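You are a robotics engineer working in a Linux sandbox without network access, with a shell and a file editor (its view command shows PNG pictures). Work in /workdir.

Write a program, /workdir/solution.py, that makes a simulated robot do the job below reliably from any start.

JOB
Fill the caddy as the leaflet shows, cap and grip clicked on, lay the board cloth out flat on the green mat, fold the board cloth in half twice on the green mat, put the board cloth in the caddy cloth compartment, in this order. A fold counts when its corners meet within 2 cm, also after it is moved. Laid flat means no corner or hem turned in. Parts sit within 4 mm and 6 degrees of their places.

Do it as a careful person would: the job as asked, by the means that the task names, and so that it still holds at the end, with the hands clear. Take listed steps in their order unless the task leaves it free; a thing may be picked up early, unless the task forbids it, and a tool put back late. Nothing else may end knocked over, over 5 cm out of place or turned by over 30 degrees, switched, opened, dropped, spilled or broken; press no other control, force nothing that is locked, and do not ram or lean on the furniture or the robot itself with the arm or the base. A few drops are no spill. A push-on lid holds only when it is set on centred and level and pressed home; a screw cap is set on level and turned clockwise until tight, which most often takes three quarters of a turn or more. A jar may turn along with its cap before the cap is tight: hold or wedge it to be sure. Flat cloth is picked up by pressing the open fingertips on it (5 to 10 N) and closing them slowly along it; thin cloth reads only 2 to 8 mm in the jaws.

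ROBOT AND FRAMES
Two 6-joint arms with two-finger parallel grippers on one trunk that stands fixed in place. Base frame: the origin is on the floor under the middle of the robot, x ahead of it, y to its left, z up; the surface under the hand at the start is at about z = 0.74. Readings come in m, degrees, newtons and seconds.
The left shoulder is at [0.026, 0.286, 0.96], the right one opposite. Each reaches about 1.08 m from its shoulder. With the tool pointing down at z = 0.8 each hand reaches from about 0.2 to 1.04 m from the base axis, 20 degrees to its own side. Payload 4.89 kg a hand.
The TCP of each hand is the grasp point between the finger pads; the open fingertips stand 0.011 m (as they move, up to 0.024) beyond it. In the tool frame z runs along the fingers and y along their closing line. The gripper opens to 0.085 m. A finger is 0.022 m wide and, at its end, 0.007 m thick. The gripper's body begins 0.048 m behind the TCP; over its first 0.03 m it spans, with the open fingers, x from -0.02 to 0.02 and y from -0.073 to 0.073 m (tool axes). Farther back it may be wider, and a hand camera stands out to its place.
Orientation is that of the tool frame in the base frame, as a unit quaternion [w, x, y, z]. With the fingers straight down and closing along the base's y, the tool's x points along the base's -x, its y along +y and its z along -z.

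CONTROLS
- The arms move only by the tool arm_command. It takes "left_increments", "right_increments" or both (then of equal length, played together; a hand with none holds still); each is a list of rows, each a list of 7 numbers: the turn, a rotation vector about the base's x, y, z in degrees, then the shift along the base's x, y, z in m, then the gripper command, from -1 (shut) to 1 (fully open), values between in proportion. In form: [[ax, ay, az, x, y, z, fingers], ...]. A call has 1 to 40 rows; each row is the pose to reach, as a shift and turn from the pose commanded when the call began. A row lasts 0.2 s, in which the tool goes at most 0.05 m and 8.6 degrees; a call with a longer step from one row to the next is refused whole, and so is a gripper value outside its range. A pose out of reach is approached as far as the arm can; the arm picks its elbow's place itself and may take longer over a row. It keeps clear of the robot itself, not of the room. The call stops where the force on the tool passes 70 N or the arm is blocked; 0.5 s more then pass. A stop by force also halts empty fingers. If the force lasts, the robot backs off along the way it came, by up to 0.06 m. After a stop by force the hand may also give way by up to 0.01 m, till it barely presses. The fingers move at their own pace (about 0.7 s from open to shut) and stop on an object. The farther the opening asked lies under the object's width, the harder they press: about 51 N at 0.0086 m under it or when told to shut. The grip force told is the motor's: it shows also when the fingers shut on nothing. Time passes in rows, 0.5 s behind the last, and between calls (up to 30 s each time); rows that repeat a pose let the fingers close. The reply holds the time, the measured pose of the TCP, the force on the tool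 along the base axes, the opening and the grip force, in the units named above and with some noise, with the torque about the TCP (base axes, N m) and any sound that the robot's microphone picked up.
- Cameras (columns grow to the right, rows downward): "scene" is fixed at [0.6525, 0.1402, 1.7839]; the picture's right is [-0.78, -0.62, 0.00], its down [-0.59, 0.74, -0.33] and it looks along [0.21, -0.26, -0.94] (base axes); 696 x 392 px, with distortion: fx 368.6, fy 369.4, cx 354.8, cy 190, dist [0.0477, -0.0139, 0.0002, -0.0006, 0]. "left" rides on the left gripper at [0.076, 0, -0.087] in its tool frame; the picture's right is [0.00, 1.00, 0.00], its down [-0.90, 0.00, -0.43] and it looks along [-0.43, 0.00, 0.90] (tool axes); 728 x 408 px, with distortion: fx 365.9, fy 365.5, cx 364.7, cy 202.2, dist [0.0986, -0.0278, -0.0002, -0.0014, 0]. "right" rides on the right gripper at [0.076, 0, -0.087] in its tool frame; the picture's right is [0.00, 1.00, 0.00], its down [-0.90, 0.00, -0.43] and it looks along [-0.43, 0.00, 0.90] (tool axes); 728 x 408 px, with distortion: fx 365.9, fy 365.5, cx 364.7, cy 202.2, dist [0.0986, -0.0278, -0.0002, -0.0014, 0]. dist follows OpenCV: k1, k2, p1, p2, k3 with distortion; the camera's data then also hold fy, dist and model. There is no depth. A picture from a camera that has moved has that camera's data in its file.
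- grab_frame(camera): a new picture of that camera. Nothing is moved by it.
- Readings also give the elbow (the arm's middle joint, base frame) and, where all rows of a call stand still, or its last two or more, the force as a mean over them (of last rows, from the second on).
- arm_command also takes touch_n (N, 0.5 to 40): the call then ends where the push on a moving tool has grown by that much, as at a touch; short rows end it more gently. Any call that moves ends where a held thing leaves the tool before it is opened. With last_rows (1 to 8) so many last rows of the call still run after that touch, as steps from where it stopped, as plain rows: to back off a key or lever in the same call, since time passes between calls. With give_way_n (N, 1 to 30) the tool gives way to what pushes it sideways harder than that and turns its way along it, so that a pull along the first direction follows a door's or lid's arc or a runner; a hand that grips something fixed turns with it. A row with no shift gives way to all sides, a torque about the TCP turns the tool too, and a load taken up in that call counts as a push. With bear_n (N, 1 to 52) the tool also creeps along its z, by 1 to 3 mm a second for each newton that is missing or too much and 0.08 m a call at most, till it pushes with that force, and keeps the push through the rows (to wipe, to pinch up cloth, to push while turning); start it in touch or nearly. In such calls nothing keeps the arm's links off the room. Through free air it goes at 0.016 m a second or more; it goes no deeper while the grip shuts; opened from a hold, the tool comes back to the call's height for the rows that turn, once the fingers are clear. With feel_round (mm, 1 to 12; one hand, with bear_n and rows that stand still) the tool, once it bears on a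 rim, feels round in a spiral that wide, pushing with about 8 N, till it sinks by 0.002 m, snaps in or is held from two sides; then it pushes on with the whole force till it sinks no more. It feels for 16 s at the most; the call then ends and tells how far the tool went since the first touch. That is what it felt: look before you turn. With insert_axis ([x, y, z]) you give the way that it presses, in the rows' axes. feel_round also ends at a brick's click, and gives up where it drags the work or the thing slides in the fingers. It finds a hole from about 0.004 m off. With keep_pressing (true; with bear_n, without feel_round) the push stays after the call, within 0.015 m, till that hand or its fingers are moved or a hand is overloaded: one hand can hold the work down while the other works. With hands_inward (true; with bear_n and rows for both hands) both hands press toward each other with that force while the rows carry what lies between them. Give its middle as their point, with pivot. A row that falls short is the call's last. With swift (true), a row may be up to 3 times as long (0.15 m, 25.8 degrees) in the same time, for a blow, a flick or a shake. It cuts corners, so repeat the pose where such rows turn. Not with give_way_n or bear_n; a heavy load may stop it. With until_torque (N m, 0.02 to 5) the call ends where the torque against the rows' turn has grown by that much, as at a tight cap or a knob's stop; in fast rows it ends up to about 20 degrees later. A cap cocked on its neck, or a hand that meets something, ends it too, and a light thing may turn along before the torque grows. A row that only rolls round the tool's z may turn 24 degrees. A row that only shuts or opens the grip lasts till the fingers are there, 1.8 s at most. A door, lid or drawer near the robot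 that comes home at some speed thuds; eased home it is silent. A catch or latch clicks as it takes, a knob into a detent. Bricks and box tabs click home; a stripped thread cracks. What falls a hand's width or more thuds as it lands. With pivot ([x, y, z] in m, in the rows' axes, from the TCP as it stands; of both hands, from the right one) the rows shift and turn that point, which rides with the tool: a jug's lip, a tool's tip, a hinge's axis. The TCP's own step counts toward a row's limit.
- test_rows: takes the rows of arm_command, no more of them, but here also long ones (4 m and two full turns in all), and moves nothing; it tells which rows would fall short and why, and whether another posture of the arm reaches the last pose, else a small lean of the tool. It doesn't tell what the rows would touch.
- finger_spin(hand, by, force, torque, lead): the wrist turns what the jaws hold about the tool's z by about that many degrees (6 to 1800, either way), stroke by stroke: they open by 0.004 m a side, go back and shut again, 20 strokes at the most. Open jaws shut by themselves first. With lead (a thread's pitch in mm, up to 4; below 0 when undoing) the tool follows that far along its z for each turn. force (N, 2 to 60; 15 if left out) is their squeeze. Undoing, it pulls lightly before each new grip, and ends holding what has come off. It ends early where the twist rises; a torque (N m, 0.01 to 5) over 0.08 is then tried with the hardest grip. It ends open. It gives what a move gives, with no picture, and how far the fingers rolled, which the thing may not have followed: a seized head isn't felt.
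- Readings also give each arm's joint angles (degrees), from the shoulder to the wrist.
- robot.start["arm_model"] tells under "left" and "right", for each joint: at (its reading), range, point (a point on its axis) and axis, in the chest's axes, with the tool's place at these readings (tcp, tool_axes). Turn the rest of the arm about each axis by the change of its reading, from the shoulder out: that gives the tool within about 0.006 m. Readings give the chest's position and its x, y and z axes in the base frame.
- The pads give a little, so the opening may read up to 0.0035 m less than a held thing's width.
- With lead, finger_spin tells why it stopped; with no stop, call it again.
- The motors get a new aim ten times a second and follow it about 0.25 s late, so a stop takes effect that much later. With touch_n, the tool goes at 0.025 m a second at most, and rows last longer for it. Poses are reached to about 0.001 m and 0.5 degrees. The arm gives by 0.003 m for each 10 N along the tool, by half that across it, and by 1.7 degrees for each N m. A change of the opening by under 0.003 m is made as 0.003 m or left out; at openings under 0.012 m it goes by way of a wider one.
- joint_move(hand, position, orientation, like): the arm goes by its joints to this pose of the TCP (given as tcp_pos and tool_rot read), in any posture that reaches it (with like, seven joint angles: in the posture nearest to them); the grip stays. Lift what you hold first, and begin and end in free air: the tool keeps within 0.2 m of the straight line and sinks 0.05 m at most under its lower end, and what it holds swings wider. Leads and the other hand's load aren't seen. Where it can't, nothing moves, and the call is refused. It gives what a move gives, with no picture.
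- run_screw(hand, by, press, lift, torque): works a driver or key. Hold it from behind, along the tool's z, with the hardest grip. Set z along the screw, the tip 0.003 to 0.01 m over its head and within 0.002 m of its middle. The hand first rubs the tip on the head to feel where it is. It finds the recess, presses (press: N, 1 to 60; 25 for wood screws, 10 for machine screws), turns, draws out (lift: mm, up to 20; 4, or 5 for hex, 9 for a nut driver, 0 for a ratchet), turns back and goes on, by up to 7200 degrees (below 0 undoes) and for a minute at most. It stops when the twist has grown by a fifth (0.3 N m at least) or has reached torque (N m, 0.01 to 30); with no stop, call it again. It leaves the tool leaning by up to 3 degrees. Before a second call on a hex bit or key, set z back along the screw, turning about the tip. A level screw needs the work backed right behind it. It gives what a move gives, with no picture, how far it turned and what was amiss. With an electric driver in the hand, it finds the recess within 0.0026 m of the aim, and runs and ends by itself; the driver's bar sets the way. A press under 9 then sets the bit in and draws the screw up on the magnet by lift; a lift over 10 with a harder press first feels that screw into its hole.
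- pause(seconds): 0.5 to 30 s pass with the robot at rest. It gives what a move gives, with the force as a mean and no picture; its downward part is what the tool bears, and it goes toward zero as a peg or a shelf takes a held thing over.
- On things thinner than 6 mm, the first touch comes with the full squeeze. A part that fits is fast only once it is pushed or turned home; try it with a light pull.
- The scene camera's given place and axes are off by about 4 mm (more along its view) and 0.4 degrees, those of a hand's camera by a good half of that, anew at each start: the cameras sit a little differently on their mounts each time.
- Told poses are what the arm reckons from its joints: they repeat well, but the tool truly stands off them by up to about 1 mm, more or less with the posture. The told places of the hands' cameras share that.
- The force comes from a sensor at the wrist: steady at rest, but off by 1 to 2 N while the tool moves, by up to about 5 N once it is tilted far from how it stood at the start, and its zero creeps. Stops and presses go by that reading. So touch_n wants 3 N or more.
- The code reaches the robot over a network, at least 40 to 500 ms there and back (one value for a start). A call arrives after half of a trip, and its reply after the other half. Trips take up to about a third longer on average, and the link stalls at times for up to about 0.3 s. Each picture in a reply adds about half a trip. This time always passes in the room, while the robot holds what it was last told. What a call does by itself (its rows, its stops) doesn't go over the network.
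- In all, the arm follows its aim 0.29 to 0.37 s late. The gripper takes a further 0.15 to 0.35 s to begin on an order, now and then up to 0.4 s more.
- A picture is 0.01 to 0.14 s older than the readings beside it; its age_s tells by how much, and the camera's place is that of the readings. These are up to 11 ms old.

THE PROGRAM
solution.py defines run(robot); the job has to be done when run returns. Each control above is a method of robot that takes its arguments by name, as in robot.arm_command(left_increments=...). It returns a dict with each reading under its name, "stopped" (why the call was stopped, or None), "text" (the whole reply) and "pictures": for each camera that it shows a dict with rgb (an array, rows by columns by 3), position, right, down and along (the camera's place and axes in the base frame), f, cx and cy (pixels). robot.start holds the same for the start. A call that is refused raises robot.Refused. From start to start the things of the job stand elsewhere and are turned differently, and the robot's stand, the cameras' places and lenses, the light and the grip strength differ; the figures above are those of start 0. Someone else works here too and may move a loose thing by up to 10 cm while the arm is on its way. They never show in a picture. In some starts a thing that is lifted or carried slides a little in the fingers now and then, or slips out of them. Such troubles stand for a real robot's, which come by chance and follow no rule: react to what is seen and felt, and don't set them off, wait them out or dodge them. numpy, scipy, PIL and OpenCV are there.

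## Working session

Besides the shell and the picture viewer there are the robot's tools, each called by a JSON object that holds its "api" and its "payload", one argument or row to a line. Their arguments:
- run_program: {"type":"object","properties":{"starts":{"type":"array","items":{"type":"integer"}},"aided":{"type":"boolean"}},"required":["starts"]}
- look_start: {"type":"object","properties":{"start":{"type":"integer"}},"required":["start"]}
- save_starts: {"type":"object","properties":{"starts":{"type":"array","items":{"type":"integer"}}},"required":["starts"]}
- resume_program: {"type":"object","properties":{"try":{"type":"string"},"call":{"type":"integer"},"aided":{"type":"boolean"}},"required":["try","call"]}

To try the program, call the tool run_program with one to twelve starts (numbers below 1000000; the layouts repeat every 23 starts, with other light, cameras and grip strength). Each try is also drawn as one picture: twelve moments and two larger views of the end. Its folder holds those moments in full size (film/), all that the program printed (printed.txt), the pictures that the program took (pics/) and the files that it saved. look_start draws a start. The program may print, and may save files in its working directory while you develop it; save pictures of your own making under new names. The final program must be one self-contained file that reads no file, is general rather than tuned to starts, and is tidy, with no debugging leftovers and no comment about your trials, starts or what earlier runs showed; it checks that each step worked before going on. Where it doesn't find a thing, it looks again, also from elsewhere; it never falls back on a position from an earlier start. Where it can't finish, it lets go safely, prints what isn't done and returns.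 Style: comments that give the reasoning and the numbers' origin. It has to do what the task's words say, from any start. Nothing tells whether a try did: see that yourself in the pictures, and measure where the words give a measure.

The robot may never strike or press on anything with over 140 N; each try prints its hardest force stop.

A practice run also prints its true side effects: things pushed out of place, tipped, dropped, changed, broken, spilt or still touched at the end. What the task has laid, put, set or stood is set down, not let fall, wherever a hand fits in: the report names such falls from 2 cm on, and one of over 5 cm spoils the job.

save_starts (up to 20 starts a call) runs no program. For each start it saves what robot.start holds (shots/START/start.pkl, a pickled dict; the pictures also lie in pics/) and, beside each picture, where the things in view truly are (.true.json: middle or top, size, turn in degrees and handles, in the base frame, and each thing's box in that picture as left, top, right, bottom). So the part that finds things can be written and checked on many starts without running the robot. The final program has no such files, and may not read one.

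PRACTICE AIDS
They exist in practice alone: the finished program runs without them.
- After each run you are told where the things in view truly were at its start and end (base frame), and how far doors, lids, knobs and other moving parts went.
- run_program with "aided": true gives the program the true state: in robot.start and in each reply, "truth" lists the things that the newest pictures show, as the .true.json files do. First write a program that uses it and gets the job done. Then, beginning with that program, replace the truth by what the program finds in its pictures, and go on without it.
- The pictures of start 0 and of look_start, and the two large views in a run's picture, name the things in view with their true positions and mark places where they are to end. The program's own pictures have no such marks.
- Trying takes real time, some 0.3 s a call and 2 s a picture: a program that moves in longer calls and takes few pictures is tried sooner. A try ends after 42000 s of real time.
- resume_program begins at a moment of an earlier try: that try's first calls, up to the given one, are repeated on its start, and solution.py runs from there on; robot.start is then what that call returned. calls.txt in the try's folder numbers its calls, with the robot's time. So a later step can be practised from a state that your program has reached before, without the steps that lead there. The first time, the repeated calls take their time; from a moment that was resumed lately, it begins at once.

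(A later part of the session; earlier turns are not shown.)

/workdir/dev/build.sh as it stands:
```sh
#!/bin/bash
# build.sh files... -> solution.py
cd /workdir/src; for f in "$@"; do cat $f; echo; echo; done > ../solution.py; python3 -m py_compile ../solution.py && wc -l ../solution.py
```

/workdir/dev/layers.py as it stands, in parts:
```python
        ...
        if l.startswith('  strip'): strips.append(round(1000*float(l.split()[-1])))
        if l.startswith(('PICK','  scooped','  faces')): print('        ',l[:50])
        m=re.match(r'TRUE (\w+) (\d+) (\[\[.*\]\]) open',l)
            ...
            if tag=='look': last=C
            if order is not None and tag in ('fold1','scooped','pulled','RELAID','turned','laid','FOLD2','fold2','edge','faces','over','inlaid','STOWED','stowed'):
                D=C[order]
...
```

{"api": "run_program", "payload": {
  "starts": [14,20,23,24,25,26,27,31,33,36,38,41],
  "aided": true
}}

```text
start 14: the program ran to its end; ended at 1528 s after 653 calls; force stops 0; side effects: none; picture: runs/080_start14/film.png
truly, at the start (base frame, m): kit caddy middle [0.879, -0.101, 0.76], turned 162.0 degrees; kit pen middle [0.945, -0.428, 0.812], turned -90.0 degrees; kit pen middle [0.945, -0.336, 0.812], turned -90.0 degrees; kit pen middle [0.945, -0.474, 0.812], turned -90.0 degrees; kit pen middle [0.945, -0.382, 0.812], turned -90.0 degrees; cleaner bottle middle [0.699, -0.504, 0.798], turned -116.0 degrees; eraser pad middle [0.641, -0.366, 0.751], turned 87.0 degrees; spray cap middle [1.026, -0.375, 0.755], turned 13.0 degrees; eraser grip middle [0.819, -0.423, 0.751], turned 100.0 degrees; board cloth middle [0.777, 0.317, 0.756], its own corners [[0.678, 0.297, 0.741], [0.766, 0.324, 0.741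], [0.863, 0.415, 0.742], [0.778, 0.241, 0.743]], 28% lying open; green mat top [0.835, 0.108, 0.742], turned -90.0 degrees; caddy cloth compartment top [0.896, -0.052, 0.746], turned 162.0 degrees
truly, at the end (base frame, m): kit caddy middle [0.756, -0.293, 0.758], turned -90.0 degrees; kit pen middle [0.889, -0.21, 0.812], turned 32.0 degrees; kit pen middle [0.89, -0.246, 0.812], turned 47.0 degrees; kit pen middle [0.89, -0.282, 0.812], turned 30.0 degrees; kit pen middle [0.89, -0.318, 0.812], turned 21.0 degrees; cleaner bottle middle [0.859, -0.366, 0.803], turned 22.0 degrees; eraser pad middle [0.838, -0.258, 0.782], turned -90.0 degrees; spray cap middle [0.859, -0.366, 0.851], turned 144.0 degrees; eraser grip middle [0.838, -0.258, 0.797], turned -90.0 degrees; board cloth middle [0.813, 0.11, 0.744], its own corners [[0.957, -0.037, 0.753], [0.963, 0.255, 0.743], [0.666, 0.26, 0.743], [0.669, -0.035, 0.743]], 100% lying open; green mat top [0.835, 0.108, 0.742], turned -90.0 degrees; caddy cloth compartment top [0.704, -0.293, 0.744], turned -90.0 degrees
  tap [ 0.     -0.0015] [0.0009 0.0017 0.0048]
  tap [0.     0.0015] [ 0.0002 -0.001   0.0002]
MOVED black pen False
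  felt black pen 7 [ 0.0016 -0.0029  0.0013] [-0.47 -0.39  4.84] 0.0156
DONE filling the caddy 334
FLAT 951
FOLD1 [0.002 0.006]
FOLD2 [0.019] 1043
EVEN est 23 [-9.  4. 21.] true 19
EVEN est 13 [-7. -8.  8.] true 18
SPOILT
Not done: spreading, folding and stowing the cloth, because time cap.

start 20: the program ran to its end; ended at 1534 s after 595 calls; force stops 0; side effects: none; picture: runs/080_start20/film.png
truly, at the start (base frame, m): kit caddy middle [0.876, -0.032, 0.76], turned -152.0 degrees; kit pen middle [0.945, -0.428, 0.812], turned -90.0 degrees; kit pen middle [0.945, -0.336, 0.812], turned -90.0 degrees; kit pen middle [0.945, -0.474, 0.812], turned -90.0 degrees; kit pen middle [0.945, -0.382, 0.812], turned -90.0 degrees; cleaner bottle middle [1.022, -0.536, 0.798], turned -98.0 degrees; eraser pad middle [0.681, -0.345, 0.751], turned 91.0 degrees; spray cap middle [0.875, -0.475, 0.755], turned 24.0 degrees; eraser grip middle [0.797, -0.384, 0.751], turned 154.0 degrees; board cloth middle [0.835, 0.378, 0.76], its own corners [[0.767, 0.287, 0.741], [0.861, 0.357, 0.741], [0.846, 0.514, 0.741], [0.879, 0.317, 0.75]], 21% lying open; green mat top [0.835, 0.108, 0.742], turned -90.0 degrees; caddy cloth compartment top [0.852, 0.015, 0.747], turned -152.0 degrees
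truly, at the end (base frame, m): kit caddy middle [0.755, -0.292, 0.758], turned -90.0 degrees; kit pen middle [0.889, -0.209, 0.812], turned 12.0 degrees; kit pen middle [0.889, -0.245, 0.812], turned 26.0 degrees; kit pen middle [0.889, -0.281, 0.812], turned -2.0 degrees; kit pen middle [0.889, -0.317, 0.812], turned -2.0 degrees; cleaner bottle middle [0.86, -0.365, 0.803], turned -6.0 degrees; eraser pad middle [0.837, -0.256, 0.782], turned 90.0 degrees; spray cap middle [0.86, -0.365, 0.851], turned 110.0 degrees; eraser grip middle [0.837, -0.256, 0.797], turned -90.0 degrees; board cloth middle [0.747, 0.104, 0.758], its own corners [[0.821, 0.091, 0.75], [0.844, 0.2, 0.744], [0.794, 0.218, 0.743], [0.663, 0.033, 0.743]], 30% lying open; green mat top [0.835, 0.108, 0.742], turned -90.0 degrees; caddy cloth compartment top [0.703, -0.292, 0.744], turned -90.0 degrees
  tap [ 0.     -0.0015] [-0.0003  0.0005  0.0003]
DONE filling the caddy 326
FLAT 691
FOLD1 [0.002 0.004]
FOLD2 [0.037] 791
SPOILT
FLAT 1037
FOLD1 [0.012 0.016]
FOLD2 [0.022] 1140
EVEN est 23 [  0. -17.  16.] true 22
EVEN est 18 [  4. -17.   5.] true 27
EVEN est 12 [-12.  -0.   0.] true 27
EVEN est 9 [-7. -5.  4.] true 23
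SPOILT
Not done: spreading, folding and stowing the cloth, because time cap.

start 23: the program ran to its end; ended at 1597 s after 688 calls; force stops 0; side effects: none; picture: runs/080_start23/film.png
truly, at the start (base frame, m): kit caddy middle [0.789, -0.145, 0.76], turned -145.0 degrees; kit pen middle [0.945, -0.478, 0.812], turned -90.0 degrees; kit pen middle [0.945, -0.386, 0.812], turned -90.0 degrees; kit pen middle [0.945, -0.524, 0.812], turned -90.0 degrees; kit pen middle [0.945, -0.432, 0.812], turned -90.0 degrees; cleaner bottle middle [0.655, -0.416, 0.798], turned 12.0 degrees; eraser pad middle [1.045, -0.431, 0.751], turned 72.0 degrees; spray cap middle [0.698, -0.48, 0.755], turned 83.0 degrees; eraser grip middle [0.811, -0.456, 0.751], turned -10.0 degrees; board cloth middle [0.79, 0.314, 0.761], its own corners [[0.676, 0.291, 0.743], [0.779, 0.32, 0.741], [0.885, 0.412, 0.741], [0.739, 0.26, 0.794]], 20% lying open; green mat top [0.835, 0.058, 0.742], turned -90.0 degrees; caddy cloth compartment top [0.759, -0.103, 0.746], turned -145.0 degrees
truly, at the end (base frame, m): kit caddy middle [0.754, -0.299, 0.758], turned -90.0 degrees; kit pen middle [0.888, -0.217, 0.812], turned -19.0 degrees; kit pen middle [0.888, -0.253, 0.812], turned 41.0 degrees; kit pen middle [0.888, -0.289, 0.812], turned 6.0 degrees; kit pen middle [0.888, -0.325, 0.812], turned -2.0 degrees; cleaner bottle middle [0.858, -0.372, 0.803], turned 80.0 degrees; eraser pad middle [0.835, -0.264, 0.782], turned 90.0 degrees; spray cap middle [0.858, -0.372, 0.851], turned 158.0 degrees; eraser grip middle [0.835, -0.264, 0.797], turned 90.0 degrees; board cloth middle [0.696, -0.302, 0.749], its own corners [[0.763, -0.231, 0.753], [0.766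, -0.233, 0.754], [0.765, -0.231, 0.745], [0.732, -0.264, 0.747]], 26% lying open; green mat top [0.835, 0.058, 0.742], turned -90.0 degrees; caddy cloth compartment top [0.702, -0.3, 0.744], turned -90.0 degrees
DONE filling the caddy 297
FLAT 825
FOLD1 [0.004 0.013]
FOLD2 [0.022] 917
EVEN est 19 [ -2. -16.  10.] true 22
EVEN est 12 [-9.  0.  9.] true 24
EVEN est 13 [-4. -6. 11.] true 22
SPOILT
FLAT 1325
FOLD1 [0.016 0.019]
FOLD2 [0.018] 1422
EVEN est 10 [-6.  6.  5.] true 18
EVEN est 9 [-4.  6.  6.] true 11
EVEN est 7 [ 6. -2.  4.] true 10
EVEN est 12 [-9.  8.  1.] true 10
STOWED [0.047] 1586
EVEN est 5 [-3.  1.  3.] true 47
DONE spreading, folding and stowing the cloth 1591

start 24: the program ran to its end; ended at 958 s after 423 calls; force stops 0; side effects: none; picture: runs/080_start24/film.png
truly, at the start (base frame, m): kit caddy middle [0.814, -0.057, 0.76], turned -106.0 degrees; kit pen middle [0.945, -0.428, 0.812], turned -90.0 degrees; kit pen middle [0.945, -0.336, 0.812], turned -90.0 degrees; kit pen middle [0.945, -0.474, 0.812], turned -90.0 degrees; kit pen middle [0.945, -0.382, 0.812], turned -90.0 degrees; cleaner bottle middle [0.83, -0.413, 0.798], turned 84.0 degrees; eraser pad middle [0.701, -0.431, 0.751], turned -91.0 degrees; spray cap middle [0.903, -0.46, 0.755], turned 94.0 degrees; eraser grip middle [1.088, -0.351, 0.751], turned 43.0 degrees; board cloth middle [0.807, 0.395, 0.761], its own corners [[0.713, 0.338, 0.741], [0.814, 0.37, 0.741], [0.873, 0.502, 0.741], [0.808, 0.344, 0.751]], 20% lying open; green mat top [0.835, 0.108, 0.742], turned -90.0 degrees; caddy cloth compartment top [0.764, -0.043, 0.746], turned -106.0 degrees
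truly, at the end (base frame, m): kit caddy middle [0.754, -0.291, 0.758], turned -90.0 degrees; kit pen middle [0.888, -0.21, 0.812], turned -22.0 degrees; kit pen middle [0.888, -0.245, 0.812], turned 41.0 degrees; kit pen middle [0.888, -0.281, 0.812], turned -4.0 degrees; kit pen middle [0.888, -0.317, 0.812], turned -6.0 degrees; cleaner bottle middle [0.859, -0.365, 0.803], turned 119.0 degrees; eraser pad middle [0.837, -0.256, 0.782], turned -91.0 degrees; spray cap middle [0.859, -0.365, 0.851], turned 131.0 degrees; eraser grip middle [0.837, -0.256, 0.797], turned 89.0 degrees; board cloth middle [0.694, -0.305, 0.749], its own corners [[0.769, -0.24, 0.751], [0.762, -0.244, 0.746], [0.766, -0.237, 0.748], [0.769, -0.239, 0.749]], 26% lying open; green mat top [0.835, 0.108, 0.742], turned -90.0 degrees; caddy cloth compartment top [0.702, -0.291, 0.744], turned -90.0 degrees
DONE filling the caddy 360
FLAT 662
FOLD1 [0.011 0.021]
FOLD2 [0.016] 761
EVEN est 17 [ -1. -17.   2.] true 16
EVEN est 9 [-2. -7.  4.] true 12
STOWED [0.01] 885
EVEN est 5 [1. 4. 3.] true 10
EVEN est 5 [ 4. -0.  2.] true 10
EVEN est 5 [ 5. -1.  1.] true 10
EVEN est 6 [5. 0. 2.] true 9
DONE spreading, folding and stowing the cloth 952

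start 25: the program ran to its end; ended at 1554 s after 618 calls; force stops 0; side effects: none; picture: runs/080_start25/film.png
truly, at the start (base frame, m): kit caddy middle [0.76, -0.118, 0.759], turned -177.0 degrees; kit pen middle [0.945, -0.428, 0.812], turned -90.0 degrees; kit pen middle [0.945, -0.336, 0.812], turned -90.0 degrees; kit pen middle [0.945, -0.474, 0.812], turned -90.0 degrees; kit pen middle [0.945, -0.382, 0.812], turned -90.0 degrees; cleaner bottle middle [0.968, -0.253, 0.798], turned -42.0 degrees; eraser pad middle [0.825, -0.399, 0.751], turned -119.0 degrees; spray cap middle [1.024, -0.455, 0.755], turned 141.0 degrees; eraser grip middle [0.737, -0.581, 0.751], turned 166.0 degrees; board cloth middle [0.87, 0.356, 0.76], its own corners [[0.759, 0.319, 0.741], [0.872, 0.333, 0.741], [0.947, 0.454, 0.741], [0.874, 0.292, 0.742]], 23% lying open; green mat top [0.835, 0.108, 0.742], turned -90.0 degrees; caddy cloth compartment top [0.758, -0.066, 0.746], turned -177.0 degrees
truly, at the end (base frame, m): kit caddy middle [0.755, -0.301, 0.758], turned -90.0 degrees; kit pen middle [0.889, -0.219, 0.812], turned 11.0 degrees; kit pen middle [0.889, -0.255, 0.812], turned 39.0 degrees; kit pen middle [0.89, -0.291, 0.812], turned 11.0 degrees; kit pen middle [0.889, -0.327, 0.812], turned 5.0 degrees; cleaner bottle middle [0.859, -0.374, 0.803], turned 53.0 degrees; eraser pad middle [0.836, -0.266, 0.782], turned -90.0 degrees; spray cap middle [0.859, -0.374, 0.851], turned -114.0 degrees; eraser grip middle [0.836, -0.266, 0.797], turned -90.0 degrees; board cloth middle [0.755, 0.078, 0.749], its own corners [[0.675, -0.027, 0.744], [0.678, 0.22, 0.756], [0.905, 0.199, 0.759], [0.881, -0.05, 0.747]], 70% lying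 open; green mat top [0.835, 0.108, 0.742], turned -90.0 degrees; caddy cloth compartment top [0.703, -0.301, 0.744], turned -90.0 degrees
DONE filling the caddy 309
FLAT 723
FOLD1 [0.004 0.006]
FOLD2 [0.023] 824
EVEN est 22 [  4. -18.  12.] true 23
EVEN est 9 [-7. -3.  5.] true 17
STOWED [0.034] 957
EVEN est 24 [-20.  11.   5.] true 34
EVEN est 23 [-18.  14.   5.] true 34
EVEN est 12 [-4. 11.  5.] true 33
EVEN est 106 [ 98. -38.   9.] true 33
SPOILT
Not done: spreading, folding and stowing the cloth, because time cap.

start 26: the program ran to its end; ended at 1525 s after 616 calls; force stops 0; side effects: none; picture: runs/080_start26/film.png
truly, at the start (base frame, m): kit caddy middle [0.765, -0.004, 0.76], turned -161.0 degrees; kit pen middle [0.945, -0.328, 0.812], turned -90.0 degrees; kit pen middle [0.945, -0.236, 0.812], turned -90.0 degrees; kit pen middle [0.945, -0.374, 0.812], turned -90.0 degrees; kit pen middle [0.945, -0.282, 0.812], turned -90.0 degrees; cleaner bottle middle [0.837, -0.258, 0.798], turned -160.0 degrees; eraser pad middle [0.697, -0.271, 0.751], turned -45.0 degrees; spray cap middle [1.033, -0.386, 0.755], turned -31.0 degrees; eraser grip middle [0.875, -0.49, 0.751], turned -152.0 degrees; board cloth middle [0.877, 0.426, 0.759], its own corners [[0.771, 0.399, 0.741], [0.873, 0.407, 0.741], [0.978, 0.521, 0.741], [0.863, 0.364, 0.743]], 26% lying open; green mat top [0.835, 0.208, 0.742], turned -90.0 degrees; caddy cloth compartment top [0.748, 0.046, 0.746], turned -161.0 degrees
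truly, at the end (base frame, m): kit caddy middle [0.754, -0.178, 0.758], turned -89.0 degrees; kit pen middle [0.887, -0.095, 0.812], turned -3.0 degrees; kit pen middle [0.887, -0.13, 0.812], turned 43.0 degrees; kit pen middle [0.888, -0.166, 0.812], turned -2.0 degrees; kit pen middle [0.889, -0.203, 0.812], turned -5.0 degrees; cleaner bottle middle [0.86, -0.251, 0.803], turned -79.0 degrees; eraser pad middle [0.836, -0.142, 0.782], turned 90.0 degrees; spray cap middle [0.86, -0.251, 0.851], turned 60.0 degrees; eraser grip middle [0.836, -0.142, 0.797], turned -90.0 degrees; board cloth middle [0.775, 0.207, 0.743], its own corners [[0.68, 0.058, 0.745], [0.68, 0.35, 0.748], [0.917, 0.356, 0.743], [0.917, 0.062, 0.743]], 90% lying open; green mat top [0.835, 0.208, 0.742], turned -90.0 degrees; caddy cloth compartment top [0.702, -0.178, 0.744], turned -89.0 degrees
DONE filling the caddy 292
Not done: spreading, folding and stowing the cloth, because time cap.

start 27: the program ran to its end; ended at 1272 s after 554 calls; force stops 0; side effects: none; picture: runs/080_start27/film.png
truly, at the start (base frame, m): kit caddy middle [0.798, -0.118, 0.759], turned -111.0 degrees; kit pen middle [0.945, -0.428, 0.812], turned -90.0 degrees; kit pen middle [0.945, -0.336, 0.812], turned -90.0 degrees; kit pen middle [0.945, -0.474, 0.812], turned -90.0 degrees; kit pen middle [0.945, -0.382, 0.812], turned -90.0 degrees; cleaner bottle middle [0.866, -0.329, 0.798], turned -16.0 degrees; eraser pad middle [0.85, -0.508, 0.751], turned -65.0 degrees; spray cap middle [1.013, -0.329, 0.755], turned 27.0 degrees; eraser grip middle [0.757, -0.37, 0.751], turned -161.0 degrees; board cloth middle [0.825, 0.334, 0.761], its own corners [[0.769, 0.238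, 0.744], [0.814, 0.323, 0.741], [0.835, 0.477, 0.741], [0.817, 0.282, 0.787]], 20% lying open; green mat top [0.835, 0.108, 0.742], turned -90.0 degrees; caddy cloth compartment top [0.75, -0.1, 0.746], turned -111.0 degrees
truly, at the end (base frame, m): kit caddy middle [0.753, -0.287, 0.758], turned -90.0 degrees; kit pen middle [0.886, -0.204, 0.812], turned -22.0 degrees; kit pen middle [0.887, -0.24, 0.812], turned 41.0 degrees; kit pen middle [0.887, -0.277, 0.812], turned 5.0 degrees; kit pen middle [0.887, -0.312, 0.812], turned -7.0 degrees; cleaner bottle middle [0.858, -0.36, 0.803], turned 13.0 degrees; eraser pad middle [0.836, -0.251, 0.782], turned -90.0 degrees; spray cap middle [0.858, -0.36, 0.851], turned 56.0 degrees; eraser grip middle [0.836, -0.251, 0.797], turned -90.0 degrees; board cloth middle [0.706, -0.299, 0.749], its own corners [[0.79, -0.248, 0.747], [0.792, -0.245, 0.745], [0.774, -0.239, 0.745], [0.786, -0.249, 0.75]], 27% lying open; green mat top [0.835, 0.108, 0.742], turned -90.0 degrees; caddy cloth compartment top [0.701, -0.288, 0.744], turned -90.0 degrees
  tap [ 0.     -0.0015] [-0.0019  0.0009  0.0043]
  tap [0.     0.0015] [ 0.0012 -0.0003  0.0037]
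  tap [-0.0015  0.    ] [0.0012 0.0013 0.0038]
  tap [0.0015 0.    ] [ 0.0001 -0.0013 -0.0007]
DONE filling the caddy 347
FLAT 923
FOLD1 [0.004 0.021]
SPOILT
FLAT 1046
FOLD1 [0.004 0.005]
FOLD2 [0.018] 1138
EVEN est 10 [ 3. -8.  6.] true 18
STOWED [0.024] 1240
EVEN est 22 [-5. 20.  8.] true 24
EVEN est 8 [ 1. -6.  4.] true 19
DONE spreading, folding and stowing the cloth 1266

start 31: the program ran to its end; ended at 852 s after 378 calls; force stops 0; side effects: none; picture: runs/080_start31/film.png
truly, at the start (base frame, m): kit caddy middle [0.857, -0.108, 0.76], turned -107.0 degrees; kit pen middle [0.945, -0.478, 0.812], turned -90.0 degrees; kit pen middle [0.945, -0.386, 0.812], turned -90.0 degrees; kit pen middle [0.945, -0.524, 0.812], turned -90.0 degrees; kit pen middle [0.945, -0.432, 0.812], turned -90.0 degrees; cleaner bottle middle [1.132, -0.404, 0.798], turned -61.0 degrees; eraser pad middle [0.755, -0.52, 0.751], turned 29.0 degrees; spray cap middle [1.059, -0.447, 0.755], turned 28.0 degrees; eraser grip middle [0.825, -0.339, 0.751], turned -177.0 degrees; board cloth middle [0.848, 0.242, 0.762], its own corners [[0.76, 0.172, 0.743], [0.847, 0.232, 0.742], [0.898, 0.363, 0.741], [0.854, 0.18, 0.743]], 25% lying open; green mat top [0.835, 0.058, 0.742], turned -90.0 degrees; caddy cloth compartment top [0.807, -0.093, 0.746], turned -107.0 degrees
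truly, at the end (base frame, m): kit caddy middle [0.755, -0.302, 0.758], turned -91.0 degrees; kit pen middle [0.889, -0.222, 0.812], turned -30.0 degrees; kit pen middle [0.889, -0.258, 0.812], turned 49.0 degrees; kit pen middle [0.889, -0.293, 0.812], turned 2.0 degrees; kit pen middle [0.888, -0.33, 0.812], turned -4.0 degrees; cleaner bottle middle [0.858, -0.378, 0.803], turned -34.0 degrees; eraser pad middle [0.837, -0.268, 0.782], turned 90.0 degrees; spray cap middle [0.858, -0.378, 0.851], turned 55.0 degrees; eraser grip middle [0.837, -0.268, 0.797], turned -90.0 degrees; board cloth middle [0.707, -0.313, 0.748], its own corners [[0.793, -0.259, 0.746], [0.789, -0.26, 0.745], [0.783, -0.257, 0.745], [0.788, -0.257, 0.751]], 27% lying open; green mat top [0.835, 0.058, 0.742], turned -90.0 degrees; caddy cloth compartment top [0.703, -0.301, 0.744], turned -91.0 degrees
NOT IN PLACE bottle
   found bottle [ 0.8547 -0.23    0.7466] 1.0000
DONE filling the caddy 327
FLAT 562
FOLD1 [0.002 0.004]
FOLD2 [0.013] 672
EVEN est 8 [-4. -7.  3.] true 13
STOWED [0.01] 776
EVEN est 8 [-6.  3.  4.] true 10
EVEN est 4 [-2.  3.  3.] true 11
EVEN est 4 [0. 2. 3.] true 10
EVEN est 5 [-0.  3.  4.] true 10
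DONE spreading, folding and stowing the cloth 846

start 33: the program ran to its end; ended at 1054 s after 434 calls; force stops 0; side effects: none; picture: runs/080_start33/film.png
truly, at the start (base frame, m): kit caddy middle [0.822, -0.1, 0.76], turned -106.0 degrees; kit pen middle [0.945, -0.428, 0.812], turned -90.0 degrees; kit pen middle [0.945, -0.336, 0.812], turned -90.0 degrees; kit pen middle [0.945, -0.474, 0.812], turned -90.0 degrees; kit pen middle [0.945, -0.382, 0.812], turned -90.0 degrees; cleaner bottle middle [1.066, -0.397, 0.798], turned -2.0 degrees; eraser pad middle [0.779, -0.343, 0.751], turned 131.0 degrees; spray cap middle [0.922, -0.547, 0.755], turned 94.0 degrees; eraser grip middle [0.724, -0.5, 0.751], turned -1.0 degrees; board cloth middle [0.864, 0.332, 0.757], its own corners [[0.749, 0.325, 0.741], [0.843, 0.33, 0.741], [0.994, 0.404, 0.741], [0.862, 0.266, 0.743]], 27% lying open; green mat top [0.835, 0.108, 0.742], turned -90.0 degrees; caddy cloth compartment top [0.772, -0.085, 0.746], turned -106.0 degrees
truly, at the end (base frame, m): kit caddy middle [0.755, -0.28, 0.758], turned -89.0 degrees; kit pen middle [0.888, -0.196, 0.812], turned -28.0 degrees; kit pen middle [0.888, -0.233, 0.812], turned 52.0 degrees; kit pen middle [0.888, -0.269, 0.812], turned 5.0 degrees; kit pen middle [0.889, -0.304, 0.812], turned -7.0 degrees; cleaner bottle middle [0.859, -0.352, 0.803], turned 24.0 degrees; eraser pad middle [0.835, -0.245, 0.782], turned 91.0 degrees; spray cap middle [0.859, -0.352, 0.851], turned 130.0 degrees; eraser grip middle [0.835, -0.245, 0.797], turned 91.0 degrees; board cloth middle [0.713, 0.138, 0.759], its own corners [[0.807, 0.117, 0.754], [0.774, 0.152, 0.746], [0.787, 0.13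, 0.749], [0.782, 0.118, 0.743]], 17% lying open; green mat top [0.835, 0.108, 0.742], turned -90.0 degrees; caddy cloth compartment top [0.703, -0.28, 0.744], turned -89.0 degrees
NOT IN PLACE bottle
   found bottle [ 0.8593 -0.2397  0.7451] 1.0000
DONE filling the caddy 367
FLAT 784
FOLD1 [0.008 0.01 ]
FOLD2 [0.017] 881
EVEN est 16 [ 8. -9. 10.] true 17
EVEN est 12 [-11.   4.   3.] true 14
EVEN est 13 [ 7. -9.  5.] true 14
EVEN est 12 [-10.   4.   3.] true 13
SPOILT
Not done: spreading, folding and stowing the cloth, because the cloth is nowhere to be seen.

start 36: the program ran to its end; ended at 1810 s after 715 calls; force stops 0; side effects: none; picture: runs/080_start36/film.png
truly, at the start (base frame, m): kit caddy middle [0.765, -0.077, 0.76], turned -157.0 degrees; kit pen middle [0.945, -0.428, 0.812], turned -90.0 degrees; kit pen middle [0.945, -0.336, 0.812], turned -90.0 degrees; kit pen middle [0.945, -0.474, 0.812], turned -90.0 degrees; kit pen middle [0.945, -0.382, 0.812], turned -90.0 degrees; cleaner bottle middle [0.974, -0.558, 0.798], turned 176.0 degrees; eraser pad middle [0.7, -0.323, 0.751], turned -18.0 degrees; spray cap middle [0.797, -0.525, 0.755], turned -133.0 degrees; eraser grip middle [0.837, -0.413, 0.751], turned 146.0 degrees; board cloth middle [0.836, 0.305, 0.762], its own corners [[0.749, 0.251, 0.743], [0.848, 0.287, 0.741], [0.877, 0.395, 0.743], [0.868, 0.23, 0.743]], 19% lying open; green mat top [0.835, 0.108, 0.742], turned -90.0 degrees; caddy cloth compartment top [0.744, -0.029, 0.746], turned -157.0 degrees
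truly, at the end (base frame, m): kit caddy middle [0.752, -0.287, 0.758], turned -90.0 degrees; kit pen middle [0.886, -0.204, 0.812], turned -10.0 degrees; kit pen middle [0.886, -0.24, 0.812], turned 41.0 degrees; kit pen middle [0.887, -0.276, 0.812], turned -1.0 degrees; kit pen middle [0.887, -0.312, 0.812], turned -6.0 degrees; cleaner bottle middle [0.857, -0.359, 0.803], turned -92.0 degrees; eraser pad middle [0.834, -0.251, 0.782], turned 90.0 degrees; spray cap middle [0.857, -0.359, 0.851], turned -39.0 degrees; eraser grip middle [0.834, -0.251, 0.797], turned -90.0 degrees; board cloth middle [0.706, -0.291, 0.75], its own corners [[0.773, -0.234, 0.75], [0.791, -0.238, 0.747], [0.79, -0.233, 0.747], [0.78, -0.241, 0.746]], 27% lying open; green mat top [0.835, 0.108, 0.742], turned -90.0 degrees; caddy cloth compartment top [0.7, -0.287, 0.744], turned -90.0 degrees
DONE filling the caddy 294
FLAT 547
FOLD1 [0.008 0.012]
SPOILT
FLAT 684
FOLD1 [0.006 0.008]
SPOILT
FLAT 1477
FOLD1 [0.004 0.005]
FOLD2 [0.018] 1577
EVEN est 18 [  9. -15.   3.] true 18
EVEN est 13 [-13.  -1.   3.] true 16
EVEN est 8 [ 4. -6.  2.] true 16
STOWED [0.02] 1730
EVEN est 20 [-19.  -2.   5.] true 20
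EVEN est 19 [-18.   1.   6.] true 20
EVEN est 14 [11. -1.  9.] true 17
EVEN est 16 [-14.   4.   6.] true 19
DONE spreading, folding and stowing the cloth 1804

start 38: the program ran to its end; ended at 1531 s after 613 calls; force stops 0; side effects: none; picture: runs/080_start38/film.png
truly, at the start (base frame, m): kit caddy middle [0.804, -0.075, 0.76], turned -117.0 degrees; kit pen middle [0.945, -0.428, 0.812], turned -90.0 degrees; kit pen middle [0.945, -0.336, 0.812], turned -90.0 degrees; kit pen middle [0.945, -0.474, 0.812], turned -90.0 degrees; kit pen middle [0.945, -0.382, 0.812], turned -90.0 degrees; cleaner bottle middle [1.066, -0.413, 0.798], turned -94.0 degrees; eraser pad middle [0.724, -0.311, 0.751], turned 73.0 degrees; spray cap middle [0.892, -0.27, 0.755], turned 34.0 degrees; eraser grip middle [0.875, -0.367, 0.751], turned 83.0 degrees; board cloth middle [0.864, 0.303, 0.761], its own corners [[0.786, 0.222, 0.746], [0.854, 0.292, 0.741], [0.876, 0.432, 0.741], [0.848, 0.232, 0.782]], 20% lying open; green mat top [0.835, 0.108, 0.742], turned -90.0 degrees; caddy cloth compartment top [0.758, -0.052, 0.746], turned -117.0 degrees
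truly, at the end (base frame, m): kit caddy middle [0.755, -0.287, 0.758], turned -90.0 degrees; kit pen middle [0.889, -0.205, 0.812], turned -10.0 degrees; kit pen middle [0.888, -0.241, 0.812], turned 56.0 degrees; kit pen middle [0.888, -0.277, 0.812], turned 2.0 degrees; kit pen middle [0.888, -0.312, 0.812], turned -6.0 degrees; cleaner bottle middle [0.859, -0.361, 0.803], turned -54.0 degrees; eraser pad middle [0.837, -0.253, 0.782], turned 90.0 degrees; spray cap middle [0.859, -0.361, 0.851], turned 69.0 degrees; eraser grip middle [0.837, -0.253, 0.797], turned 90.0 degrees; board cloth middle [0.708, 0.081, 0.748], its own corners [[0.857, 0.027, 0.743], [0.687, 0.246, 0.745], [0.768, 0.152, 0.76], [0.674, -0.093, 0.75]], 55% lying open; green mat top [0.835, 0.108, 0.742], turned -90.0 degrees; caddy cloth compartment top [0.703, -0.287, 0.744], turned -90.0 degrees
NOT IN PLACE bottle
   found bottle [ 0.8231 -0.1911  0.7465] 1.0000
DONE filling the caddy 359
Not done: spreading, folding and stowing the cloth, because time cap.

start 41: the program ran to its end; ended at 1500 s after 646 calls; force stops 0; side effects: none; picture: runs/080_start41/film.png
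truly, at the start (base frame, m): kit caddy middle [0.794, -0.119, 0.759], turned -112.0 degrees; kit pen middle [0.945, -0.428, 0.812], turned -90.0 degrees; kit pen middle [0.945, -0.336, 0.812], turned -90.0 degrees; kit pen middle [0.945, -0.474, 0.812], turned -90.0 degrees; kit pen middle [0.945, -0.382, 0.812], turned -90.0 degrees; cleaner bottle middle [1.045, -0.321, 0.798], turned -108.0 degrees; eraser pad middle [0.74, -0.369, 0.751], turned 91.0 degrees; spray cap middle [1.022, -0.413, 0.755], turned -68.0 degrees; eraser grip middle [0.854, -0.412, 0.751], turned -12.0 degrees; board cloth middle [0.842, 0.327, 0.762], its own corners [[0.782, 0.236, 0.747], [0.821, 0.331, 0.741], [0.87, 0.465, 0.741], [0.839, 0.269, 0.764]], 19% lying open; green mat top [0.835, 0.108, 0.742], turned -90.0 degrees; caddy cloth compartment top [0.746, -0.099, 0.746], turned -112.0 degrees
truly, at the end (base frame, m): kit caddy middle [0.756, -0.291, 0.758], turned -90.0 degrees; kit pen middle [0.89, -0.21, 0.812], turned -26.0 degrees; kit pen middle [0.89, -0.246, 0.812], turned 50.0 degrees; kit pen middle [0.89, -0.282, 0.812], turned 2.0 degrees; kit pen middle [0.889, -0.318, 0.812], turned -2.0 degrees; cleaner bottle middle [0.86, -0.365, 0.803], turned -81.0 degrees; eraser pad middle [0.839, -0.258, 0.782], turned 90.0 degrees; spray cap middle [0.86, -0.365, 0.851], turned -32.0 degrees; eraser grip middle [0.839, -0.258, 0.797], turned 90.0 degrees; board cloth middle [0.697, -0.29, 0.749], its own corners [[0.77, -0.22, 0.746], [0.767, -0.222, 0.745], [0.756, -0.221, 0.745], [0.766, -0.225, 0.749]], 27% lying open; green mat top [0.835, 0.108, 0.742], turned -90.0 degrees; caddy cloth compartment top [0.704, -0.291, 0.744], turned -90.0 degrees
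NOT IN PLACE bottle
   found bottle [ 0.8427 -0.2293  0.7459] 1.0000
DONE filling the caddy 338
FLAT 752
FOLD1 [0.005 0.008]
FOLD2 [0.03] 844
EVEN est 28 [ -3. -27.   5.] true 30
EVEN est 16 [ -5. -15.   5.] true 22
EVEN est 12 [-6. -8.  6.] true 21
STOWED [0.027] 980
EVEN est 22 [-19.   9.   8.] true 27
EVEN est 22 [-18.  10.   7.] true 27
EVEN est 13 [-8.  7.  7.] true 27
EVEN est 67 [ 63. -23.   5.] true 26
SPOILT
FLAT 1234
FOLD1 [0.005 0.012]
FOLD2 [0.01] 1332
EVEN est 7 [-6.  2.  3.] true 10
EVEN est 7 [-6.  3.  3.] true 8
EVEN est 7 [-6.  2.  2.] true 10
EVEN est 10 [-5. -8.  1.] true 12
STOWED [0.014] 1489
EVEN est 5 [-5.  1.  1.] true 14
DONE spreading, folding and stowing the cloth 1494
```

```bash
cd /workdir; sed -i "s/print('        ',l\[:50\])/print(' {'+' '.join(l.split('[array')[0].split()[l.startswith('PICK'):])+'}',end='')/; s/l.startswith(('PICK','  scooped','  faces'))/l.startswith(('PICK','  scooped','  faces','LOST','SPOILT'))/; s/'turned','laid',/'turned',/; s/'edge','faces',/'edge',/" dev/layers.py; sed -i "s/'fold1','scooped','pulled',/'fold1','scooped',/" dev/layers.py; python3 dev/layers.py 080 | cut -c1-200
```

```text
 {short 0.0110}080_start14 984 
   fold1 upper-lower L [1 0 2] R [2 2 5] flat z [ 1  1  1 12]
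   turned   -18  -6  -4 |   -7   7  -5 |   10  -2  -3 |   17   2  10 | max 38 [0, 12]
   FOLD2     -1  -2  -9 |    3   5  -7 |    1  -1   6 |   -4  -2   9 | max 18 
 {mode wide} {inside 0.0260} {scooped [0.006, 0.0044]}   scooped   -4   4  -8 |    3   8  -7 |    3  -5   6 |    0  -8   8 | max 22 
 {drift 0.0120}   edge      -5   8  -8 |    3  13  -5 |    3 -11   6 |   -2 -12   8 | max 28 
 {faces [0.0, 0.0]} {LOST [0.0, 0.0] None} {SPOILT} {short 0.0040}080_start20 729 
   fold1 upper-lower L [ 2 -3  1] R [-1 -2  1] flat z [1 1 1 1]
   turned    -7 -19  -1 |    1  -5   0 |    0  16   0 |    4   9   2 | max 35 [0, 8]
   FOLD2     -1 -18  -1 |   -3 -14   0 |    1  19  -1 |    1  14   1 | max 37 
 {SPOILT} {short 0.0040}080_start20 1074 
   fold1 upper-lower L [ 1  7 10] R [ 4 12  9] flat z [ 4 14  1  3]
   turned   -24  -5  -2 |  -11   4  -2 |    8  12  -3 |   27 -11   6 | max 51 [0, 12]
   FOLD2     -2  -4 -11 |    1  -2  -1 |    3  12   1 |   -2  -6  11 | max 22 
 {mode wide} {inside 0.0310} {scooped [0.0036, 0.0063]}   scooped   -5 -12  -2 |    5  -3  -2 |    5   9  -2 |   -5   7   7 | max 23 
 {drift 0.0120}   edge      -2 -10  -3 |    7  -5  -3 |    6   6  -3 |  -11   9   9 | max 25 
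 {faces [0.0033, 0.0]} {LOST [0.0033, 0.0] None} {SPOILT} {short 0.0110}080_start23 858 
   fold1 upper-lower L [-2  3  2] R [-2  6 11] flat z [ 1  1  1 15]
   turned   -22  -9  -3 |   -4   6  -4 |    9  14   2 |   19 -10   6 | max 41 [0, 10]
   FOLD2      0 -10  -7 |    2   3  -7 |    1  11   0 |   -3  -5  13 | max 22 
 {mode mid} {inside 0.0260} {scooped [0.0043, 0.0043]}   scooped   -5 -11  -5 |    2   2  -5 |    4   7   0 |   -2   1  12 | max 21 
 {drift 0.0120}   edge      -3 -10  -5 |    4   3  -5 |    3   6   1 |   -4   1  10 | max 18 
 {faces [0.0017, 0.0]} {LOST [0.0017, 0.0] None} {SPOILT} {short 0.0040}080_start23 1358 
   fold1 upper-lower L [ -5 -11  15] R [ 11 -11  -2] flat z [19  1  1  1]
   turned   -31  -9  -1 |   -9   2 -10 |   20   2   8 |   22   4   4 | max 54 [3, 13]
   FOLD2     -1  -6  -8 |    4  -3  -7 |   -2   5   6 |   -1   3   7 | max 17 
 {mode wide} {inside 0.0260} {scooped [0.0065, 0.0079]}   scooped   -4   1  -3 |    5  -2  -2 |    2   0   3 |   -1   2   3 | max 9 
 {drift -0.0150}   edge      -1   2  -5 |    4   2  -3 |    0  -4   4 |   -2  -1   4 | max 10 
 {faces [0.0041, 0.0031]}   over     -16  -4   0 |   -5   1  -7 |   13   0   1 |   10   3   5 | max 29 
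   STOWED   -24 -24  -3 |    9   9  -5 |   10   7   4 |    7   9   3 | max 46 
 {short 0.0040}080_start24 700 
   fold1 upper-lower L [  4 -10   0] R [-18 -11   2] flat z [1 2 3 1]
   turned   -23   2   5 |    4  -1  -8 |    5   9   2 |   12 -10   1 | max 37 [6, 16]
   FOLD2     -6   1  -4 |    3   2   0 |    0   6   0 |    1 -10   3 | max 16 
 {mode wide} {inside 0.0260} {scooped [0.0063, 0.0063]}   scooped   -4  -3  -3 |    4  -1   0 |    0   6  -1 |    1  -3   3 | max 10 
 {drift 0.0120}   edge      -6  -3  -3 |    3   2  -1 |    1   4   0 |    1  -4   3 | max 10 
 {faces [0.0036, 0.0026]}   over      -9  -4   0 |    1   1  -4 |    1   4  -2 |    6   0   7 | max 17 
   STOWED    -4  -4  -3 |   -1   3  -1 |    2   2   1 |    2   0   4 | max 10 
 {short 0.0110}080_start25 761 
   fold1 upper-lower L [ 2 -3  2] R [-1 -2  6] flat z [ 2  1  2 10]
   turned   -16 -10  -1 |   -4   9  -3 |    4   5   0 |   14  -5   5 | max 31 [0, 12]
   FOLD2     -1  -5  -8 |   -1  10  -6 |    0   2   5 |    1  -7  10 | max 23 
 {mode one} {inside 0.0310} {scooped [0.0032]}   scooped   -1  -8  -5 |    2   5  -3 |    4   2   1 |   -5   1   5 | max 14 
 {drift -0.0150}   edge       4  -7  -5 |    5   3  -2 |    5  -2   6 |  -15   6   3 | max 24 
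 {faces [0.0039, 0.0032]}   over     -11 -14 -13 |   -2   1  -6 |    1   0  -3 |   11  12  23 | max 49 
   STOWED     5 -13  -5 |    4   2  -3 |    5  -1   5 |  -16  12   4 | max 33 
 {SPOILT} {LOST [0.0024, 0.0] stopped in row 4 (right hand): the held thing left the tool; the commanded pose is now the measured one} {short 0.0110}080_start27 956 
   fold1 upper-lower L [-7 -4 19] R [-3 -1  2] flat z [19  1  9  1]
 {SPOILT} {short 0.0040}080_start27 1079 
   fold1 upper-lower L [-2  3  2] R [4 3 0] flat z [7 1 1 1]
   turned    -9   2  -2 |   -8  11  -2 |    8  -4   2 |   10 -10   2 | max 27 [0, 10]
   FOLD2     -8   7  -3 |    4   4  -3 |    2  -4   4 |    3  -7   4 | max 18 
 {mode one} {inside 0.0260} {scooped [0.0032]}   scooped   -9   7  -3 |    4   4  -3 |    2  -4   3 |    1  -7   4 | max 17 
 {drift 0.0120}   edge      -9   6  -3 |    6   4  -3 |    5  -4   3 |   -2  -6   5 | max 17 
 {faces [0.0028, 0.0028]}   over      -6   6   3 |   -5   4  -6 |    4  -6  -4 |    6  -4   6 | max 17 
   STOWED    -8   6  -5 |   -8   2 -11 |    8  -3   7 |    6  -5   8 | max 24 
 {short 0.0110}080_start31 604 
   fold1 upper-lower L [0 4 1] R [1 1 2] flat z [1 1 1 2]
   turned   -14  -6  -2 |  -13   1  -3 |   15   6   0 |   13  -1   5 | max 31 [0, 8]
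   FOLD2     -1  -6  -3 |    1  -2  -1 |    2   6   1 |   -2   1   3 | max 13 
 {mode wide} {inside 0.0260} {scooped [0.0035, 0.0049]}   scooped    0  -6  -3 |    3  -2  -1 |    3   5   0 |   -8   4   2 | max 13 
 {drift 0.0120}   edge      -3  -5  -3 |    5  -4  -3 |    6   2   2 |   -7   6   3 | max 16 
 {faces [0.0035, 0.0049]}   over      -6  -1  -1 |   -5  -2  -2 |    6   1  -2 |    6   2   7 | max 14 
   STOWED    -6   0  -2 |    1  -2  -2 |    4   0  -1 |    0   1   6 | max 10 
 {LOST [0.002, 0.0] stopped in row 5 (right hand): the held thing left the tool; the commanded pose is now the measured one} {LOST [0.0] stopped in row 4 (left hand): the held thing left the tool; the
   fold1 upper-lower L [ 3 -6  5] R [-1 -4  9] flat z [ 2  1 13  6]
   turned   -16  -6  -1 |  -11   8   0 |    1  -3  -1 |   25   0   3 | max 41 [0, 10]
   FOLD2     -1  -5  -4 |   -3   6  -4 |    3   2  -3 |    1  -3  11 | max 17 
 {mode mid} {inside 0.0310} {scooped [0.004, 0.0032]}   scooped   -3  -6  -3 |    0   3  -3 |    5  -1  -2 |   -4   4   7 | max 13 
 {drift 0.0120}   edge      -5  -2  -3 |    5   2  -3 |    6  -5  -1 |   -8   4   8 | max 18 
 {faces [0.0, 0.0024]} {LOST [0.0, 0.0024] None} {SPOILT} {short 0.0110}080_start36 587 
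   fold1 upper-lower L [-3  0  7] R [-2  4 11] flat z [10  1  1 12]
 {SPOILT} {short 0.0040}080_start36 719 
   fold1 upper-lower L [ 7 -4  0] R [-5 -4  0] flat z [1 1 1 4]
 {LOST [0.0, 0.002] None} {SPOILT} {LOST [0.002, 0.0] stopped in row 9 (right hand): the held thing left the tool; the commanded pose is now the measured one} {short 0.0110}080_start36 1511 
   fold1 upper-lower L [ 0 -3  2] R [-2 -4  1] flat z [1 3 6 5]
   turned   -10  -8   1 |   -1  11  -2 |   -2   2  -1 |   13  -6   1 | max 23 [4, 11]
   FOLD2     -1  -6  -2 |   -3   9  -1 |    2   3  -2 |    3  -7   4 | max 17 
 {mode one} {inside 0.0310} {scooped [0.0032]}   scooped   -1  -8  -2 |   -3   8  -1 |    4   2  -2 |   -2  -1   4 | max 16 
 {drift -0.0150}   edge       4  -6  -2 |    0   8  -2 |    4   0  -2 |   -8  -1   6 | max 15 
 {faces [0.0077, 0.0032]}   over      -8  -8  -5 |    3   5  -2 |    2  -1  -5 |    4   3  13 | max 24 
   STOWED    -4  -5  -2 |    6   5  -1 |    8  -1  -1 |  -12   1   3 | max 20 
 {LOST [0.0, 0.0067] stopped in row 5 (left hand): the held thing left the tool; the commanded pose is now the measured one} {LOST [0.002, 0.0008] None} {LOST [0.0035, 0.0] stopped in row 5 (right han
   fold1 upper-lower L [-3  4  0] R [1 7 4] flat z [2 1 1 9]
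   turned   -23   6  -8 |   -7  19  -9 |   12  -8   8 |   18 -16   9 | max 49 [0, 8]
   FOLD2      0   5  -7 |    4  13  -6 |   -2  -7   5 |   -1 -12   9 | max 30 
 {mode wide} {inside 0.0310} {scooped [0.0092, 0.0024]}   scooped   -1  -9  -5 |    5   9  -5 |    2  -1   2 |   -5   2   9 | max 18 
 {drift -0.0150}   edge       5  -7  -5 |    5   8  -5 |    3  -3   3 |  -12   2   7 | max 22 
 {faces [0.004, 0.0032]}   over     -14 -12  -8 |   -5   4 -10 |    3   1  -4 |   16   8  23 | max 47 
   STOWED     3 -11  -4 |    6   3  -4 |    5   2   5 |  -15   7   4 | max 26 
 {SPOILT} {short 0.0040}080_start41 1270 
   fold1 upper-lower L [-6  1 10] R [2 4 1] flat z [17  1  6  1]
   turned   -19 -12   0 |   -9   3  -4 |    5   7  -2 |   25   3   4 | max 46 [0, 8]
   FOLD2     -2  -4  -1 |    3  -2   0 |    1   5   0 |   -3   0   3 | max 9 
 {mode wide} {inside 0.0260} {scooped [0.006, 0.0032]}   scooped   -6  -1  -1 |    3   1  -1 |    4   4   0 |    0  -3   3 | max 11 
 {drift -0.0150}   edge       0  -4  -2 |    2   1  -1 |    2   5   1 |   -2  -3   3 | max 9 
 {faces [0.0048, 0.0036]}   over     -11  -3  -1 |   -6   2  -2 |    0   2  -3 |   16  -1   5 | max 27 
   STOWED    -9   1  -1 |    2   0  -1 |    5   2   0 |    1  -3   3 | max 14 
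```

```bash
cd /workdir; ls; ls src dev | head -120; wc -l src/*.py; cat dev/b.sh
```

```text
__pycache__
dev
pics
runs
shots
solution.py
src
start0
dev:
a.png
b.png
b.sh
back.py
build.sh
c1.py
cases.py
chk.py
chk_heap.py
cl.py
core.py
curl.py
curl2.py
e1.py
e10.py
e11.py
e12.py
e13.py
e14.py
e15.py
e16.py
e17.py
e18.py
e19.py
e2.py
e20.py
e21.py
e22.py
e23.py
e3.py
e4.py
e5.py
e6.py
e7.py
e8.py
e9.py
f_cloth_v1.py
g1.py
g2.py
k1.py
k2.py
k3.py
k4.py
k5.py
k6.py
lay.py
layers.py
lib0.py
m1.py
m2.py
mont.py
off.py
rect.py
rows.py
sheet.py
sheet0.png
sheet1.png
sheet2.png
sheet3.png
showc.py
sol065.py
src_076
src_077
src_079
stacks.py
sub.py
t_carry_corner.py
tile.py
v.py
v1.py
v10.py
v11.py
v12.py
v2.py
v3.py
v4.py
v5.py
v6.py
v7.py
v8.py
v9.py
w1.py
w2.py
w3.py
w4.py
x.py
x2.py

src:
a_base.py
b_things.py
c_eyes.py
c_see.py
d_kit.py
e_shape.py
f_cloth.py
g_run.py
t_all.py
t_cloth.py
t_drag.py
t_draw.py
t_drop.py
t_f.py
t_kit.py
t_lib.py
t_res.py
t_survey.py
t_truth.py
t_x.py
z_dbg.py
   281 src/a_base.py
   154 src/b_things.py
   272 src/c_eyes.py
   235 src/c_see.py
   529 src/d_kit.py
   134 src/e_shape.py
   571 src/f_cloth.py
    19 src/g_run.py
    11 src/t_all.py
    13 src/t_cloth.py
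     7 src/t_drag.py
    19 src/t_draw.py
    23 src/t_drop.py
    15 src/t_f.py
     8 src/t_kit.py
    38 src/t_lib.py
    11 src/t_res.py
    24 src/t_survey.py
    46 src/t_truth.py
    16 src/t_x.py
    16 src/z_dbg.py
  2442 total
#!/bin/bash
/workdir/dev/build.sh a_base.py z_dbg.py b_things.py c_see.py c_eyes.py d_kit.py e_shape.py f_cloth.py "$@"
```

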